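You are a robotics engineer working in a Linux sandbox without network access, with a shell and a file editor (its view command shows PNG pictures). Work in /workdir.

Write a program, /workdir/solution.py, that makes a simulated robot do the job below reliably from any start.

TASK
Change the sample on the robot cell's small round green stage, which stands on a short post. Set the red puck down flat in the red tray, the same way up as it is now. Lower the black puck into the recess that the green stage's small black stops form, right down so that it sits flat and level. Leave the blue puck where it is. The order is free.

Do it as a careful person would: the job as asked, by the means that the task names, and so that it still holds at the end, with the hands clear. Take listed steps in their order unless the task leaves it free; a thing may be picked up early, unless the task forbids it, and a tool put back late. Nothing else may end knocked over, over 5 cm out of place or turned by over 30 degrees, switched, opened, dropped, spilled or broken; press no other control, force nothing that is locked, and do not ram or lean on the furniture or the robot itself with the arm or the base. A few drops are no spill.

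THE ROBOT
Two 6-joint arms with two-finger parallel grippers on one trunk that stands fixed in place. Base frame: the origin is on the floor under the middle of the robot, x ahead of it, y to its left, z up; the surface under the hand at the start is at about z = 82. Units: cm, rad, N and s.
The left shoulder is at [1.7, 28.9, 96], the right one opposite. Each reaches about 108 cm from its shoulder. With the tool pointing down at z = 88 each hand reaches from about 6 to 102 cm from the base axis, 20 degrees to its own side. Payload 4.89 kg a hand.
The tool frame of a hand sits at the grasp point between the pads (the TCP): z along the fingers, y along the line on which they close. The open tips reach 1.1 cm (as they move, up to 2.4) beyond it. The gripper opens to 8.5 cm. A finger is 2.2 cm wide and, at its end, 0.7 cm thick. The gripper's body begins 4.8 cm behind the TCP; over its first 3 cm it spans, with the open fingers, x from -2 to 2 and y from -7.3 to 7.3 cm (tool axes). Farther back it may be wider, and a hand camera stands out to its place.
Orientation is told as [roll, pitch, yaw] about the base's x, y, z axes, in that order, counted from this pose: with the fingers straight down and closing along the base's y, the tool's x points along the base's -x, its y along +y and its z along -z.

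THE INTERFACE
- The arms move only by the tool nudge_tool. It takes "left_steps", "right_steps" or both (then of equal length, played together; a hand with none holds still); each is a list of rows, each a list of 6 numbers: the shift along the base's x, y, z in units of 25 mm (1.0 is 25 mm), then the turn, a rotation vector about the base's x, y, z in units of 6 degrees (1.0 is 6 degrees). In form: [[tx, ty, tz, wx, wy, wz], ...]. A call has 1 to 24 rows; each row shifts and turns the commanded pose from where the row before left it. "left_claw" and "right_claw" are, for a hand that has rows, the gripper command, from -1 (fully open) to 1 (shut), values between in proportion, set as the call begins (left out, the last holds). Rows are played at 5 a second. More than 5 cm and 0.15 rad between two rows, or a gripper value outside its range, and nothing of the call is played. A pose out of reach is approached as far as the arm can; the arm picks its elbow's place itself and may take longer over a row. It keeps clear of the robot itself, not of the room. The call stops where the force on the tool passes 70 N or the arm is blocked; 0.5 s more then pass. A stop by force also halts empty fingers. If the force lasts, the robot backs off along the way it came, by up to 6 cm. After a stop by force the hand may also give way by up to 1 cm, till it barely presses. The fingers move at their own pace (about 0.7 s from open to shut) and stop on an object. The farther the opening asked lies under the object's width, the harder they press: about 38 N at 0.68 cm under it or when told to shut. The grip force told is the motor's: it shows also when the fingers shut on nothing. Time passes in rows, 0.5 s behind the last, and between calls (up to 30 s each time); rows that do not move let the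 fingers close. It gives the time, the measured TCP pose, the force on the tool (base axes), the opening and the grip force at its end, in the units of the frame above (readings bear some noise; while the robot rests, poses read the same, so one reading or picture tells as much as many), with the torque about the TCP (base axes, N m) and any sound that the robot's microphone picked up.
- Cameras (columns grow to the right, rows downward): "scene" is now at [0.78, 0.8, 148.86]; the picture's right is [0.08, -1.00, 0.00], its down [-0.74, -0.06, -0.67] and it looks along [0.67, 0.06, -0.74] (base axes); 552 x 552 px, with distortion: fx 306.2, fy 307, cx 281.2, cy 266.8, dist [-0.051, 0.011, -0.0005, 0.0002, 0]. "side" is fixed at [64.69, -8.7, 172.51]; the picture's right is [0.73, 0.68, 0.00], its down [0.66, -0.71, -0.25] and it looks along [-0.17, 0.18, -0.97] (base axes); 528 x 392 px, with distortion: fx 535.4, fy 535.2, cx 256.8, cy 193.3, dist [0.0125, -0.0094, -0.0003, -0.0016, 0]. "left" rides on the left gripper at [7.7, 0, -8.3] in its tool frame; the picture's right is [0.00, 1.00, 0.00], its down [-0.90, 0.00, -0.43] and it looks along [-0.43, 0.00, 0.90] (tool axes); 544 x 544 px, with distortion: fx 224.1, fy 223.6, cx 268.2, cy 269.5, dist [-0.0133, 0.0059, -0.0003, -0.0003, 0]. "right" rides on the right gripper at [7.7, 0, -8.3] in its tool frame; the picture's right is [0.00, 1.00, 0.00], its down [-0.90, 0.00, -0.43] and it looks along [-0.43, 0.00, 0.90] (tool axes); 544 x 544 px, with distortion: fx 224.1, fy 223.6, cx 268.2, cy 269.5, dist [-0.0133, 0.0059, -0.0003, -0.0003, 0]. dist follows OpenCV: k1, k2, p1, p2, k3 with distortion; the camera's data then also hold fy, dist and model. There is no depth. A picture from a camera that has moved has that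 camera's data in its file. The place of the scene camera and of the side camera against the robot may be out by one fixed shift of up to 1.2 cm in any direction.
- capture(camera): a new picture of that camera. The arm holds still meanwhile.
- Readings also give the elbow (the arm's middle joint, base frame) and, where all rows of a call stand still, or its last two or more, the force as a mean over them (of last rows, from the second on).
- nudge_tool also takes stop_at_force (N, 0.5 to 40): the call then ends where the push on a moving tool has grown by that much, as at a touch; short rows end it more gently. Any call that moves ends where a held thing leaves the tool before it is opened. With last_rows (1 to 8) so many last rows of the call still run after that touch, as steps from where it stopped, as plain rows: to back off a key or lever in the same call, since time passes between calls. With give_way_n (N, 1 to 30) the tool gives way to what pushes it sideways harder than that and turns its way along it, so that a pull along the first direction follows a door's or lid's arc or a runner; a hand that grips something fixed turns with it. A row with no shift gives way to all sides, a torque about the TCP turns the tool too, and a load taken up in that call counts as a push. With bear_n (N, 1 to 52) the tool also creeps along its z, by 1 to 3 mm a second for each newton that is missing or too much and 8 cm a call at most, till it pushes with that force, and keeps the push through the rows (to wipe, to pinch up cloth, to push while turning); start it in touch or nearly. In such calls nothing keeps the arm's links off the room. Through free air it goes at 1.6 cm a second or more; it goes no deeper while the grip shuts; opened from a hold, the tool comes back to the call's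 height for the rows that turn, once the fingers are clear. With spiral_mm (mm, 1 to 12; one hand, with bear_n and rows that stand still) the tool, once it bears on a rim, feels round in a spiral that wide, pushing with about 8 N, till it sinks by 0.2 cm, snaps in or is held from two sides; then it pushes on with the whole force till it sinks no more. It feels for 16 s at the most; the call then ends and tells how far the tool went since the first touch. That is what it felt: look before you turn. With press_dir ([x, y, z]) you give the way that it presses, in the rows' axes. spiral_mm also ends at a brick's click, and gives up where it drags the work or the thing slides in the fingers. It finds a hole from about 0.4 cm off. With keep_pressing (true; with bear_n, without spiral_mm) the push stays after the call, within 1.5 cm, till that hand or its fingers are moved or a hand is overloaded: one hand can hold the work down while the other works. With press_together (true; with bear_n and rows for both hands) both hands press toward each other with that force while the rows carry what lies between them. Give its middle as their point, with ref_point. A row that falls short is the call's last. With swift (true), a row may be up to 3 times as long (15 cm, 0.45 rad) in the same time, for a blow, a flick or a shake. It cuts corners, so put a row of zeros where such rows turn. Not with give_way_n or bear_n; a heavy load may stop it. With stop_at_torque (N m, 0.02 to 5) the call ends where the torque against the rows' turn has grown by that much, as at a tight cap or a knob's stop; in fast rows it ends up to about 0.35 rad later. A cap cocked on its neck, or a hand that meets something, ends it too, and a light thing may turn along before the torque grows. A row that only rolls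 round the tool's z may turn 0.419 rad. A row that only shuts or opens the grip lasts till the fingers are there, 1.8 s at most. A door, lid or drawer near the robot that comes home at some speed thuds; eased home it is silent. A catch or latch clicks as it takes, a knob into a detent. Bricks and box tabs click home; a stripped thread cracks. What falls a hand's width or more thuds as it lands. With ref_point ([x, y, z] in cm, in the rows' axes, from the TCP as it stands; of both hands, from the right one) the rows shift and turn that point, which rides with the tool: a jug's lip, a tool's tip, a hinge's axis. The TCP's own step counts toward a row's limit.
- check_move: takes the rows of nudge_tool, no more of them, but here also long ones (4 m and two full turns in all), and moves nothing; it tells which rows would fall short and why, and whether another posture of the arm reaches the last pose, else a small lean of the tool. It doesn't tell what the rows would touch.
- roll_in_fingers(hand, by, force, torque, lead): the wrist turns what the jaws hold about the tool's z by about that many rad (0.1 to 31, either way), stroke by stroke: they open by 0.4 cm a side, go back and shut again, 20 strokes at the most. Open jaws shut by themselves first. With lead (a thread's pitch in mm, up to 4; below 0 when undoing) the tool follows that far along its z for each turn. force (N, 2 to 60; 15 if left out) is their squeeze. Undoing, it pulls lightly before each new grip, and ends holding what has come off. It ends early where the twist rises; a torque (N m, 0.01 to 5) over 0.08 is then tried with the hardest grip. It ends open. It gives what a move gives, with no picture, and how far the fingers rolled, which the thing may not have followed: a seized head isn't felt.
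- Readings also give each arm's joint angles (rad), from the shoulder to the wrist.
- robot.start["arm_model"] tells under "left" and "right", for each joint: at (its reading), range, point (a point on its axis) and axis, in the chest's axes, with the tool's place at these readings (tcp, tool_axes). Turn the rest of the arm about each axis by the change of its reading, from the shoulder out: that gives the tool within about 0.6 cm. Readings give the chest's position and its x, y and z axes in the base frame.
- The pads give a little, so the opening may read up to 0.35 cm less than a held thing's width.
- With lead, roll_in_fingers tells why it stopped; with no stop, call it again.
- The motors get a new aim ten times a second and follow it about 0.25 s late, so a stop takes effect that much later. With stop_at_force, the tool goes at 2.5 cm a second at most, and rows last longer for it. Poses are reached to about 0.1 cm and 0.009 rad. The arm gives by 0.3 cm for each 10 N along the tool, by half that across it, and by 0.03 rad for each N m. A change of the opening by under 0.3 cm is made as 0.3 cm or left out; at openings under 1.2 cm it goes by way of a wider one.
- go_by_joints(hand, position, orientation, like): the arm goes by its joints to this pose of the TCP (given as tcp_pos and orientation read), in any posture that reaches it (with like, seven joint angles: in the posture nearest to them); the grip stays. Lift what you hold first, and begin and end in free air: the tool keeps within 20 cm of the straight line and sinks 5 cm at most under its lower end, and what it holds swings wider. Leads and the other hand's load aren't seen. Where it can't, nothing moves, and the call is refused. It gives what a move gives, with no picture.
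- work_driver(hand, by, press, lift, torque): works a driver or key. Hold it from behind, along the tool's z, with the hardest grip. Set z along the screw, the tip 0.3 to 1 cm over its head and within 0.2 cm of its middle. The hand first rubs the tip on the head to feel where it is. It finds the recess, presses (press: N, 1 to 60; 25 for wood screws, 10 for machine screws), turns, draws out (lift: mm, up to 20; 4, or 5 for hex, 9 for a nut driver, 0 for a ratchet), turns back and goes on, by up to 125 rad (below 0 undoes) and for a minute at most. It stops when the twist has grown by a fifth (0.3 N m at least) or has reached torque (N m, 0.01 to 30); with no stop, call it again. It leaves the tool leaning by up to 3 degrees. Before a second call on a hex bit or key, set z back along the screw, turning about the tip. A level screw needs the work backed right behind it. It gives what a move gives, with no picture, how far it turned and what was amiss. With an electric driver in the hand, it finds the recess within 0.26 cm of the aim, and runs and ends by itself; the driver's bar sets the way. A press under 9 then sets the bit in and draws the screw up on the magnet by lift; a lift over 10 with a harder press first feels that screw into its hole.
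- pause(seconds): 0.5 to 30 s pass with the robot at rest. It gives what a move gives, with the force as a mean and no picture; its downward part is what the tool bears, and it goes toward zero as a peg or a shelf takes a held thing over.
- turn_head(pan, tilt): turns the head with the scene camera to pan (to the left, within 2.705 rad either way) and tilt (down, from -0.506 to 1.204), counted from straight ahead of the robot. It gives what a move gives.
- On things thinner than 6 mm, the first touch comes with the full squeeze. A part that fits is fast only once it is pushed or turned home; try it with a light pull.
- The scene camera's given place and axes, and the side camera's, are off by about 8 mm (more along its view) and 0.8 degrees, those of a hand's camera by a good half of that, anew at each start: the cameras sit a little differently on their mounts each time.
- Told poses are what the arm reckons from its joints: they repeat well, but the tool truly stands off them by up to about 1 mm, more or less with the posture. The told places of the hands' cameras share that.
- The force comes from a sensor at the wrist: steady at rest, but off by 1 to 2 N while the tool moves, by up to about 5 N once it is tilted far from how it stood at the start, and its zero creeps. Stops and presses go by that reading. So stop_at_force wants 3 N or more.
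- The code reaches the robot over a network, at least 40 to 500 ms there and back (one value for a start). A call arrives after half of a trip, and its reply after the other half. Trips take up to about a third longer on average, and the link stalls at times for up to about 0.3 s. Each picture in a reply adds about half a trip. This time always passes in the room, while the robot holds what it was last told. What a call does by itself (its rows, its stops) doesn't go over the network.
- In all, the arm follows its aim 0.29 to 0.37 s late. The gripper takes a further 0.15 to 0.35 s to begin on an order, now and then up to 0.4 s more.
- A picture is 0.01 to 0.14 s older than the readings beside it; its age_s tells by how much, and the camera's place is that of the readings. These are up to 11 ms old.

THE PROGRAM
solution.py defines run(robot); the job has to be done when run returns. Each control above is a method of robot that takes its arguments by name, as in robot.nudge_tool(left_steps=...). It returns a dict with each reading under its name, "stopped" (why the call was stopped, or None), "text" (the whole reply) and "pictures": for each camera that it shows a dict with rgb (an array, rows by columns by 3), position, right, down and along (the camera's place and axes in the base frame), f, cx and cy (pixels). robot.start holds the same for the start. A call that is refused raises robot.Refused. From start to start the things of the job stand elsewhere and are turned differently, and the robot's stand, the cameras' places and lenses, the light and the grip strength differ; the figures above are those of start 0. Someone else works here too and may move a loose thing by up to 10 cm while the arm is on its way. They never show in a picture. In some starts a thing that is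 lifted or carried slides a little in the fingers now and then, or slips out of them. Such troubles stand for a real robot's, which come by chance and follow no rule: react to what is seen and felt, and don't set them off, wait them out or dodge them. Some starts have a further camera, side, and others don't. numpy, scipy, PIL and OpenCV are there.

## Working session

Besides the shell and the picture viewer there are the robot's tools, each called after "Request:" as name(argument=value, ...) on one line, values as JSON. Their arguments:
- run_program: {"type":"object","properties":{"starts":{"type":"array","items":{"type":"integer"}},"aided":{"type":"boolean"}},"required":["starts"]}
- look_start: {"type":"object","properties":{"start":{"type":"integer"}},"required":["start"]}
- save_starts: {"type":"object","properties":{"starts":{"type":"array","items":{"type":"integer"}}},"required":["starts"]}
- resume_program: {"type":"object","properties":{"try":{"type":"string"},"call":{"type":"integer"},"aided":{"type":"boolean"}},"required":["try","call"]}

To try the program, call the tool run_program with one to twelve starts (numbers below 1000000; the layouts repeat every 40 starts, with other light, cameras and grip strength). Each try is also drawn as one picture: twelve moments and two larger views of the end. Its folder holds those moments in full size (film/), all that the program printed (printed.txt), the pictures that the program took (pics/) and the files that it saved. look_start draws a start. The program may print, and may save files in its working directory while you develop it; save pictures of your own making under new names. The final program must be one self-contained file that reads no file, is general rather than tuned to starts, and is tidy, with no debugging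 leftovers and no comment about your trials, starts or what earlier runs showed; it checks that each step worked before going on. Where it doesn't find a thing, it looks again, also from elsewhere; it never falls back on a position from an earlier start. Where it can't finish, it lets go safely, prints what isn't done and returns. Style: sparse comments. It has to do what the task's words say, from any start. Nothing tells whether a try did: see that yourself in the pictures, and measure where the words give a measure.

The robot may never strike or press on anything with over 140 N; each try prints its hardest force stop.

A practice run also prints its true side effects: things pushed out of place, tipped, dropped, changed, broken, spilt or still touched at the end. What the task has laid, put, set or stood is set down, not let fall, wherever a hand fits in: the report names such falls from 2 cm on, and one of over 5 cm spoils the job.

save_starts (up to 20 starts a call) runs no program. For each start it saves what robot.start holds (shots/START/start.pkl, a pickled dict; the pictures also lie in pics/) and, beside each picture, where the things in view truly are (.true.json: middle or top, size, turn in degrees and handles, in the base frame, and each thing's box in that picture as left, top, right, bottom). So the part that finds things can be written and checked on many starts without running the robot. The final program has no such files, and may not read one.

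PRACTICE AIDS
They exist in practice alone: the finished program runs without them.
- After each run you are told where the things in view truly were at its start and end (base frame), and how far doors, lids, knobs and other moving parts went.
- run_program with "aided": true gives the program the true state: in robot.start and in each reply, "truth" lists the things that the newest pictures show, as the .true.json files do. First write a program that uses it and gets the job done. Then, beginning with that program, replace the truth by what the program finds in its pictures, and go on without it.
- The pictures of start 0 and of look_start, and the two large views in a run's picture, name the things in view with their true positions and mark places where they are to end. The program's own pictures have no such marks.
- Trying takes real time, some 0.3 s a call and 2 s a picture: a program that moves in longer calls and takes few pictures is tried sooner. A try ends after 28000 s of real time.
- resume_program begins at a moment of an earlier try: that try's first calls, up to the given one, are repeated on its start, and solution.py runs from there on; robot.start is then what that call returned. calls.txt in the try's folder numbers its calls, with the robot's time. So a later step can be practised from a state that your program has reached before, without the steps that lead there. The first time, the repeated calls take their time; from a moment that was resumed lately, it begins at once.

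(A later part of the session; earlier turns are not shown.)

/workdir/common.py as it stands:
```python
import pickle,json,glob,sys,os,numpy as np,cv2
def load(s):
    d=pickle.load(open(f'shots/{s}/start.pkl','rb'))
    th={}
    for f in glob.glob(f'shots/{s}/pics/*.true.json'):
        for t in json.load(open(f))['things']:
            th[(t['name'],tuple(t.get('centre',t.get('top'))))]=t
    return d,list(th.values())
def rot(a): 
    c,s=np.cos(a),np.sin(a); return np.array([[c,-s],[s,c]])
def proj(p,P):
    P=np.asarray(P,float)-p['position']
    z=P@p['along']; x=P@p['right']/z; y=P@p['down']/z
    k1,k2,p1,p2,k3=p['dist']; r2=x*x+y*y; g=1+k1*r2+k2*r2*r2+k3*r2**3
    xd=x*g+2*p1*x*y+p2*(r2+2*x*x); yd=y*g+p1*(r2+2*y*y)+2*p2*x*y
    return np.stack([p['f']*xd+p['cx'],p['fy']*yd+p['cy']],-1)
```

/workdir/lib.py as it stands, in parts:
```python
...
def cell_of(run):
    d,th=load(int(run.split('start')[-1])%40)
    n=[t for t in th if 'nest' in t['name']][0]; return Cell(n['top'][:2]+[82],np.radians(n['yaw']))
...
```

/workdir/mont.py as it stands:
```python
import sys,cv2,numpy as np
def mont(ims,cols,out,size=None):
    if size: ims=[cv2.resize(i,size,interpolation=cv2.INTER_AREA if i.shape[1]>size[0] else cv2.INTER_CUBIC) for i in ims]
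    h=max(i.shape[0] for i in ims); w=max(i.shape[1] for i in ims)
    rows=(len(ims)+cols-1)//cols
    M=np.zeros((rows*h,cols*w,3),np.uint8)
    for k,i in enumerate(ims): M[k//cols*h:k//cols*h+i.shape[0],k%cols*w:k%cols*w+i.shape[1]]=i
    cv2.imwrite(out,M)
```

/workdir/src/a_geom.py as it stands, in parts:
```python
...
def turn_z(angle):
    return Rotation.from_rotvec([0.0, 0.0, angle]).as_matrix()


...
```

Request:
run_program(starts=[4,11,18,19], aided=true)

```text
start 4: the program ran to its end; ended at 3625 s after 1184 calls; force stops 1, the hardest at 70 N; side effects: none; picture: runs/011_start4/film.png
truly, at the start (base frame, cm): round workpiece middle [73.6, 3.1, 91.2], turned 5.0 degrees; reject tray top [69.0, -12.3, 82.4], turned 95.0 degrees; round workpiece middle [85.4, -4.6, 83.2], turned 72.0 degrees; first cell pick-up nest top [73.6, 3.1, 90.0], turned 5.0 degrees; first robot wrist middle [83.0, 25.5, 143.0], turned to 0.0 degrees (shut -100.0, open 30.0); reject tray middle [69.0, -12.3, 83.2], turned 95.0 degrees
truly, at the end (base frame, cm): round workpiece middle [68.8, -12.8, 83.6], turned -111.0 degrees; reject tray top [69.3, -12.6, 82.4], turned 95.0 degrees; round workpiece middle [90.9, -18.4, 84.0], turned -85.0 degrees; first cell pick-up nest top [73.6, 3.1, 90.0], turned 5.0 degrees
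truly, parts that move: first robot wrist turns from -100 (shut) to 30 (open) degrees: 0 at the start, 0 to 0 on the way, 0 at the end; first robot turret turns from -70 (shut) to 70 (open) degrees: 0 at the start, 0 to 0 on the way, 0 at the end; first cell master button slides from 0 (shut) to 4 (open) mm: -0 at the start, -0 to -0 on the way, -0 at the end; first cell teach button slides from 0 (shut) to 4 (open) mm: -0 at the start, -0 to -0 on the way, -0 at the end; first cell emergency stop slides from 0 (shut) to 10 (open) mm: 0 at the start, 0 to 0 on the way, 0 at the end; first cell motors button slides from 0 (shut) to 4 (open) mm: -0 at the start, -0 to -0 on the way, -0 at the end; first cell start button slides from 0 (shut) to 4 (open) mm: -0 at the start, -0 to -0 on the way, -0 at the end; first cell home button slides from 0 (shut) to 4 (open) mm: -0 at the start, -0 to -0 on the way, -0 at the end
 at the black puck.
Starting over with the black puck: no hand can get at the black puck.
Starting over with the black puck: no hand can get at the black puck.
Starting over with the black puck: no hand can get at the black puck.
Starting over with the black puck: no hand can get at the black puck.
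Starting over with the black puck: no hand can get at the black puck.
Starting over with the black puck: no hand can get at the black puck.
Starting over with the black puck: no hand can get at the black puck.
Starting over with the black puck: no hand can get at the black puck.
Starting over with the black puck: no hand can get at the black puck.
Starting over with the black puck: no hand can get at the black puck.
Starting over with the black puck: no hand can get at the black puck.
Starting over with the black puck: no hand can get at the black puck.
Starting over with the black puck: no hand can get at the black puck.
Starting over with the black puck: no hand can get at the black puck.
Starting over with the black puck: no hand can get at the black puck.
Starting over with the black puck: no hand can get at the black puck.
Starting over with the black puck: no hand can get at the black puck.
Starting over with the black puck: no hand can get at the black puck.
Starting over with the black puck: no hand can get at the black puck.
Starting over with the black puck: no hand can get at the black puck.
Starting over with the black puck: no hand can get at the black puck.
Starting over with the black puck: no hand can get at the black puck.
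Starting over with the black puck: no hand can get at the black puck.
Starting over with the black puck: no hand can get at the black puck.
Starting over with the black puck: no hand can get at the black puck.
Starting over with the black puck: no hand can get at the black puck.
Starting over with the black puck: no hand can get at the black puck.
Starting over with the black puck: no hand can get at the black puck.
Starting over with the black puck: no hand can get at the black puck.
Starting over with the black puck: no hand can get at the black puck.
Starting over with the black puck: no hand can get at the black puck.
Starting over with the black puck: no hand can get at the black puck.
Starting over with the black puck: no hand can get at the black puck.
Starting over with the black puck: no hand can get at the black puck.
The red puck sits flat in the red tray.
Not done: the black puck is not in the recess of the stage.

start 11: the program ran to its end; ended at 8441 s after 3700 calls; force stops 0; side effects: cell1 piece tipped; picture: runs/011_start11/film.png
truly, at the start (base frame, cm): round workpiece middle [78.4, -1.5, 91.2], turned 6.0 degrees; reject tray top [74.2, -16.9, 82.4], turned 96.0 degrees; round workpiece middle [83.5, -7.9, 83.2], turned -92.0 degrees; first cell pick-up nest top [78.4, -1.5, 90.0], turned 6.0 degrees; first cell motors button middle [40.1, 8.9, 76.5], slid to -0.0 (shut 0.0, open 0.4); first cell teach button middle [40.7, 3.4, 76.5], slid to -0.0 (shut 0.0, open 0.4); first cell jog plus button middle [31.5, 13.4, 76.5], slid to -0.0 (shut 0.0, open 0.4); first cell jog minus button middle [31.0, 18.4, 76.5], slid to -0.0 (shut 0.0, open 0.4); first robot wrist middle [87.2, 21.3, 143.0], turned to 0.0 degrees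 (shut -100.0, open 30.0); first cell home button middle [32.1, 8.0, 76.5], slid to -0.0 (shut 0.0, open 0.4); first cell master button middle [43.9, -4.6, 76.5], slid to -0.0 (shut 0.0, open 0.4); first cell emergency stop middle [37.7, -5.3, 78.8], slid to 0.0 (shut 0.0, open 1.0)
truly, at the end (base frame, cm): round workpiece middle [106.5, -19.8, 84.0], turned 9.0 degrees; reject tray top [74.2, -16.9, 82.4], turned 96.0 degrees; round workpiece middle [78.4, -1.4, 91.2], turned 77.0 degrees; first cell pick-up nest top [78.4, -1.5, 90.0], turned 6.0 degrees
truly, parts that move: first cell motors button slides from 0 (shut) to 4 (open) mm: -0 at the start, -0 to -0 on the way, -0 at the end; first cell teach button slides from 0 (shut) to 4 (open) mm: -0 at the start, -0 to -0 on the way, -0 at the end; first cell jog plus button slides from 0 (shut) to 4 (open) mm: -0 at the start, -0 to -0 on the way, -0 at the end; first cell jog minus button slides from 0 (shut) to 4 (open) mm: -0 at the start, -0 to -0 on the way, -0 at the end; first robot wrist turns from -100 (shut) to 30 (open) degrees: 0 at the start, 0 to 0 on the way, 0 at the end; first cell home button slides from 0 (shut) to 4 (open) mm: -0 at the start, -0 to -0 on the way, -0 at the end; first cell master button slides from 0 (shut) to 4 (open) mm: -0 at the start, -0 to -0 on the way, -0 at the end; first cell emergency stop slides from 0 (shut) to 10 (open) mm: 0 at the start, 0 to 0 on the way, 0 at the end
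ck was not found.
Starting over with the red puck: the red puck was not found.
Starting over with the red puck: the red puck was not found.
Starting over with the red puck: the red puck was not found.
Starting over with the red puck: the red puck was not found.
Starting over with the red puck: the red puck was not found.
Starting over with the black puck: dropped.
Starting over with the black puck: dropped.
Starting over with the black puck: the right hand did not arrive: stopped in row 4 (right hand): the held thing left the tool.
Starting over with the black puck: the right hand did not arrive: stopped in row 4 (right hand): the held thing left the tool.
Starting over with the black puck: dropped.
Starting over with the black puck: the right hand did not arrive: stopped in row 9 (right hand): the held thing left the tool.
Starting over with the red puck: no hand can get at the red puck.
Starting over with the red puck: the red puck was not found.
Starting over with the red puck: no hand can get at the red puck.
Starting over with the red puck: no hand can get at the red puck.
Starting over with the red puck: no hand can get at the red puck.
Starting over with the red puck: no hand can get at the red puck.
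Starting over with the red puck: no hand can get at the red puck.
Starting over with the red puck: no hand can get at the red puck.
Starting over with the red puck: no hand can get at the red puck.
Starting over with the red puck: no hand can get at the red puck.
Starting over with the red puck: no hand can get at the red puck.
Starting over with the red puck: no hand can get at the red puck.
Starting over with the red puck: the red puck was not found.
Starting over with the red puck: no hand can get at the red puck.
Starting over with the red puck: no hand can get at the red puck.
Starting over with the red puck: no hand can get at the red puck.
Starting over with the red puck: the red puck was not found.
Starting over with the red puck: no hand can get at the red puck.
Starting over with the red puck: no hand can get at the red puck.
Starting over with the red puck: no hand can get at the red puck.
Starting over with the red puck: the red puck was not found.
Starting over with the red puck: no hand can get at the red puck.
Starting over with the red puck: no hand can get at the red puck.
Starting over with the red puck: no hand can get at the red puck.
Not done: the red puck is not in the red tray.
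The black puck sits flat in the recess of the stage.

start 18: the program ran to its end; ended at 11659 s after 3888 calls; force stops 0; side effects: none; picture: runs/011_start18/film.png
truly, at the start (base frame, cm): round workpiece middle [76.3, -1.9, 91.2], turned 3.0 degrees; reject tray top [71.3, -17.1, 82.4], turned 93.0 degrees; round workpiece middle [84.9, -11.1, 83.2], turned -59.0 degrees; first cell pick-up nest top [76.3, -1.9, 90.0], turned 3.0 degrees; first cell motors button middle [38.6, 10.5, 76.5], slid to -0.0 (shut 0.0, open 0.4); first cell teach button middle [38.9, 5.0, 76.5], slid to -0.0 (shut 0.0, open 0.4); first cell master button middle [41.7, -3.1, 76.5], slid to -0.0 (shut 0.0, open 0.4); first cell emergency stop middle [35.4, -3.5, 78.8], slid to 0.0 (shut 0.0, open 1.0); first robot wrist middle [86.2, 20.4, 143.0], turned to 0.0 degrees (shut -100.0, open 30.0); first cell jog plus button middle [30.3, 15.5, 76.5], slid to -0.0 (shut 0.0, open 0.4); first cell home button middle [30.6, 10.0, 76.5], slid to -0.0 (shut 0.0, open 0.4); reject tray middle [71.3, -17.1, 83.2], turned 93.0 degrees; first cell jog minus button middle [30.0, 20.5, 76.5], slid to -0.0 (shut 0.0, open 0.4)
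truly, at the end (base frame, cm): round workpiece middle [71.1, -17.1, 83.6], turned 9.0 degrees; reject tray top [71.1, -17.1, 82.4], turned 92.0 degrees; round workpiece middle [100.0, -22.7, 83.2], turned -122.0 degrees; first cell pick-up nest top [76.3, -1.9, 90.0], turned 3.0 degrees
truly, parts that move: first cell motors button slides from 0 (shut) to 4 (open) mm: -0 at the start, -0 to -0 on the way, -0 at the end; first cell teach button slides from 0 (shut) to 4 (open) mm: -0 at the start, -0 to -0 on the way, -0 at the end; first cell master button slides from 0 (shut) to 4 (open) mm: -0 at the start, -0 to -0 on the way, -0 at the end; first cell emergency stop slides from 0 (shut) to 10 (open) mm: 0 at the start, 0 to 0 on the way, 0 at the end; first robot wrist turns from -100 (shut) to 30 (open) degrees: 0 at the start, 0 to 0 on the way, 0 at the end; first cell jog plus button slides from 0 (shut) to 4 (open) mm: -0 at the start, -0 to -0 on the way, -0 at the end; first cell home button slides from 0 (shut) to 4 (open) mm: -0 at the start, -0 to -0 on the way, -0 at the end; first cell jog minus button slides from 0 (shut) to 4 (open) mm: -0 at the start, -0 to -0 on the way, -0 at the end
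ing over with the black puck: no hand can get at the black puck.
Starting over with the black puck: no hand can get at the black puck.
Starting over with the black puck: no hand can get at the black puck.
Starting over with the black puck: the black puck was not found.
Starting over with the black puck: the black puck was not found.
Starting over with the black puck: the black puck was not found.
Starting over with the black puck: the black puck was not found.
Starting over with the black puck: the black puck was not found.
Starting over with the black puck: no hand can get at the black puck.
Starting over with the black puck: the black puck was not found.
Starting over with the black puck: no hand can get at the black puck.
Starting over with the black puck: no hand can get at the black puck.
Starting over with the black puck: no hand can get at the black puck.
Starting over with the black puck: no hand can get at the black puck.
Starting over with the black puck: no hand can get at the black puck.
Starting over with the black puck: no hand can get at the black puck.
Starting over with the black puck: no hand can get at the black puck.
Starting over with the black puck: no hand can get at the black puck.
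Starting over with the black puck: no hand can get at the black puck.
Starting over with the black puck: no hand can get at the black puck.
Starting over with the black puck: no hand can get at the black puck.
Starting over with the black puck: no hand can get at the black puck.
Starting over with the black puck: no hand can get at the black puck.
Starting over with the black puck: no hand can get at the black puck.
Starting over with the black puck: no hand can get at the black puck.
Starting over with the black puck: no hand can get at the black puck.
Starting over with the black puck: no hand can get at the black puck.
Starting over with the black puck: no hand can get at the black puck.
Starting over with the black puck: no hand can get at the black puck.
Starting over with the black puck: the black puck was not found.
Starting over with the black puck: the black puck was not found.
Starting over with the black puck: no hand can get at the black puck.
Starting over with the black puck: no hand can get at the black puck.
Starting over with the black puck: no hand can get at the black puck.
Starting over with the black puck: the black puck was not found.
The red puck sits flat in the red tray.
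Not done: the black puck is not in the recess of the stage.

start 19: the program did not end by itself; ended at 15675 s after 6439 calls; force stops 0; side effects: cell1 piece tipped; cell1 piece was dropped, not set down; picture: runs/011_start19/film.png
truly, at the start (base frame, cm): round workpiece middle [73.7, -4.6, 91.2], turned -5.0 degrees; reject tray top [66.5, -19.0, 82.4], turned 85.0 degrees; round workpiece middle [74.5, -27.5, 83.2], turned 37.0 degrees; first cell pick-up nest top [73.7, -4.6, 90.0], turned -5.0 degrees; reject tray middle [66.5, -19.0, 83.2], turned 85.0 degrees; round workpiece middle [81.8, -21.8, 83.2], turned 20.0 degrees; first cell motors button middle [38.2, 13.1, 76.5], slid to -0.0 (shut 0.0, open 0.4); first robot wrist middle [86.8, 15.9, 143.0], turned to 0.0 degrees (shut -100.0, open 30.0); first cell teach button middle [37.7, 7.6, 76.5], slid to -0.0 (shut 0.0, open 0.4)
truly, at the end (base frame, cm): round workpiece middle [47.3, 41.3, 84.0], turned 130.0 degrees; reject tray top [66.5, -19.0, 82.4], turned 85.0 degrees; round workpiece middle [73.7, -4.7, 91.2], turned -48.0 degrees; first cell pick-up nest top [73.7, -4.6, 90.0], turned -5.0 degrees; reject tray middle [66.5, -19.0, 83.2], turned 85.0 degrees; round workpiece middle [81.8, -21.8, 83.2], turned 20.0 degrees; first cell master button middle [39.3, -0.8, 76.5], slid to -0.0 (shut 0.0, open 0.4); first cell emergency stop middle [33.0, -0.3, 78.8], slid to 0.0 (shut 0.0, open 1.0); teach pendant middle [102.2, -18.6, 83.7], turned -8.0 degrees; first cell teach button middle [37.7, 7.6, 76.5], slid to -0.0 (shut 0.0, open 0.4); first cell motors button middle [38.2, 13.1, 76.5], slid to -0.0 (shut 0.0, open 0.4); first cell start button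 middle [29.7, 8.3, 76.5], slid to -0.0 (shut 0.0, open 0.4)
truly, parts that move: first cell motors button slides from 0 (shut) to 4 (open) mm: -0 at the start, -0 to -0 on the way, -0 at the end; first robot wrist turns from -100 (shut) to 30 (open) degrees: 0 at the start, 0 to 0 on the way, 0 at the end; first cell teach button slides from 0 (shut) to 4 (open) mm: -0 at the start, -0 to -0 on the way, -0 at the end; first robot turret turns from -70 (shut) to 70 (open) degrees: 0 at the start, 0 to 0 on the way, 0 at the end; first cell master button slides from 0 (shut) to 4 (open) mm: -0 at the start, -0 to -0 on the way, -0 at the end; first cell emergency stop slides from 0 (shut) to 10 (open) mm: 0 at the start, 0 to 0 on the way, 0 at the end; first cell start button slides from 0 (shut) to 4 (open) mm: -0 at the start, -0 to -0 on the way, -0 at the end; first cell home button slides from 0 (shut) to 4 (open) mm: -0 at the start, -0 to -0 on the way, -0 at the end
ed puck was not found.
Starting over with the red puck: the red puck was not found.
Starting over with the red puck: the red puck was not found.
Starting over with the red puck: the red puck was not found.
Starting over with the black puck: the left hand did not arrive: stopped in row 10 (left hand): the held thing left the tool.
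Starting over with the black puck: the black puck was not found.
Starting over with the black puck: the fingers missed the black puck.
Starting over with the black puck: the black puck was not found.
Starting over with the black puck: the black puck was not found.
Starting over with the black puck: the black puck was not found.
Starting over with the black puck: the black puck was not found.
Starting over with the black puck: no hand can get at the black puck.
Starting over with the black puck: the black puck was not found.
Starting over with the black puck: dropped.
Starting over with the black puck: the right hand did not arrive: stopped in row 11 (right hand): the held thing left the tool.
Starting over with the black puck: the right hand did not arrive: stopped in row 5 (right hand): the held thing left the tool.
Starting over with the black puck: the black puck was not found.
Starting over with the black puck: dropped.
Starting over with the black puck: the right hand did not arrive: stopped in row 5 (right hand): the held thing left the tool.
Starting over with the black puck: the right hand did not arrive: stopped in row 9 (right hand): the held thing left the tool.
Starting over with the red puck: the red puck was not found.
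Starting over with the red puck: the red puck was not found.
Starting over with the red puck: the red puck was not found.
Starting over with the red puck: the red puck was not found.
Starting over with the red puck: the red puck was not found.
Starting over with the red puck: the red puck was not found.
Starting over with the red puck: the red puck was not found.
Starting over with the red puck: the red puck was not found.
Starting over with the red puck: the red puck was not found.
Starting over with the red puck: the red puck was not found.
Starting over with the red puck: the red puck was not found.
Starting over with the red puck: the red puck was not found.
Starting over with the red puck: the red puck was not found.
Starting over with the red puck: the red puck was not found.
Starting over with the red puck: the red puck was not found.
Starting over with the red puck: the red puck was not found.
```

```bash
cd /workdir; df -h . | tail -1; du -sh runs/011*; cat > t1.py <<'E'
import sys,re,numpy as np
from lib import cell_of,turn_z
# where the pucks went, in the cell frame
for run in sys.argv[1:]:
    c=cell_of(run); print('==',run); seen={}; n=0; out=[]
    for l in open(run+'/trace.txt'):
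        w=l.split()
        if w[1]=='DROPPED' or ('left the tool' in l and w[1]=='.'): out.append('\n'+w[0]+' '+('DROP '+w[2] if w[1]!='.' else 'SLIP')); n=0
        if w[1].startswith('pick') and 'TROUBLE' not in l: out.append('PICKED@'+w[0]); n=9
        if w[1]=='PIC':
            for p,t in eval(l[l.index('['):]):
                k=tuple(np.round(np.array(p)/1.0))
                if k not in seen and n<5 and p[2]<92.5:
                    out.append(f"{float(w[0]):.0f}s:{((p-c.foot)@turn_z(c.yaw)).round(1).tolist()}/{t}"); n+=1
                seen[k]=1
    print(' '.join(out))
E
python t1.py runs/011_start4 runs/011_start11 runs/011_start18; ls runs/011_start19
```

```text
/dev/vda        252G  6.2G   75G   8% /
1.2G	runs/011_start11
1.4G	runs/011_start18
941M	runs/011_start19
357M	runs/011_start4
== runs/011_start4
11s:[0.0, 0.0, 9.2]/0 11s:[11.1, -8.7, 1.2]/0 16s:[9.6, -16.5, 1.2]/0 PICKED@44.9 
49.6 SLIP 57s:[-13.4, -10.7, 1.2]/180 PICKED@97.2 PICKED@166.9 
175.1 SLIP 184s:[21.1, 10.8, 1.2]/180 PICKED@300.6 
309.9 SLIP 318s:[-6.6, 11.4, 1.2]/0 PICKED@350.1 
358.3 DROP red 367s:[-12.6, -3.8, 1.2]/0 PICKED@409.7 
418.1 SLIP 424s:[-5.4, -19.6, 1.6]/0 
488.7 SLIP 495s:[-4.4, -19.8, 1.6]/0 
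534.0 SLIP 540s:[-3.9, -18.9, 1.6]/0 
626.4 SLIP 
673.8 SLIP 
768.0 SLIP PICKED@816.5 PICKED@864.8 
876.5 DROP black 883s:[15.4, -22.9, 2.0]/90 883s:[9.5, -16.6, 1.2]/0
== runs/011_start11
8s:[0.0, 0.0, 9.2]/0 8s:[4.4, -6.9, 1.2]/0 12s:[9.7, -16.3, 1.2]/0 PICKED@35.6 
42.0 DROP red 49s:[26.0, -21.1, 2.0]/90 PICKED@4642.1 
4652.9 DROP black 4659s:[1.1, -0.1, 9.6]/12 PICKED@4725.6 
4731.1 DROP black 4737s:[3.6, 7.6, 1.2]/180 PICKED@4825.1 
4834.6 SLIP 4843s:[1.4, 9.3, 1.2]/0 PICKED@4949.0 
4955.9 SLIP 4962s:[4.3, 13.7, 1.2]/0 PICKED@5002.1 PICKED@5044.7 
5054.2 DROP black 5060s:[-3.3, 10.6, 1.2]/180 PICKED@5130.8 PICKED@5182.0 
5186.9 SLIP 5193s:[-8.8, 13.9, 1.2]/0 PICKED@5437.9
== runs/011_start18
8s:[0.0, 0.0, 9.2]/0 8s:[8.1, -9.6, 1.2]/0 13s:[9.7, -16.3, 1.2]/0 PICKED@39.2 
54.7 DROP red 62s:[-7.7, -18.4, 2.4]/90 PICKED@135.0 PICKED@205.1 
218.4 DROP red 225s:[-7.3, -16.9, 1.6]/0 PICKED@281.8 
293.4 DROP red 299s:[-7.4, -10.6, 2.4]/90 PICKED@335.3 
340.4 SLIP 347s:[-12.2, -1.2, 1.2]/0 PICKED@382.1 PICKED@433.0 
446.6 DROP black 452s:[22.6, -22.0, 1.2]/180
calls.txt
film
film.png
pics
printed.txt
solution.py
```

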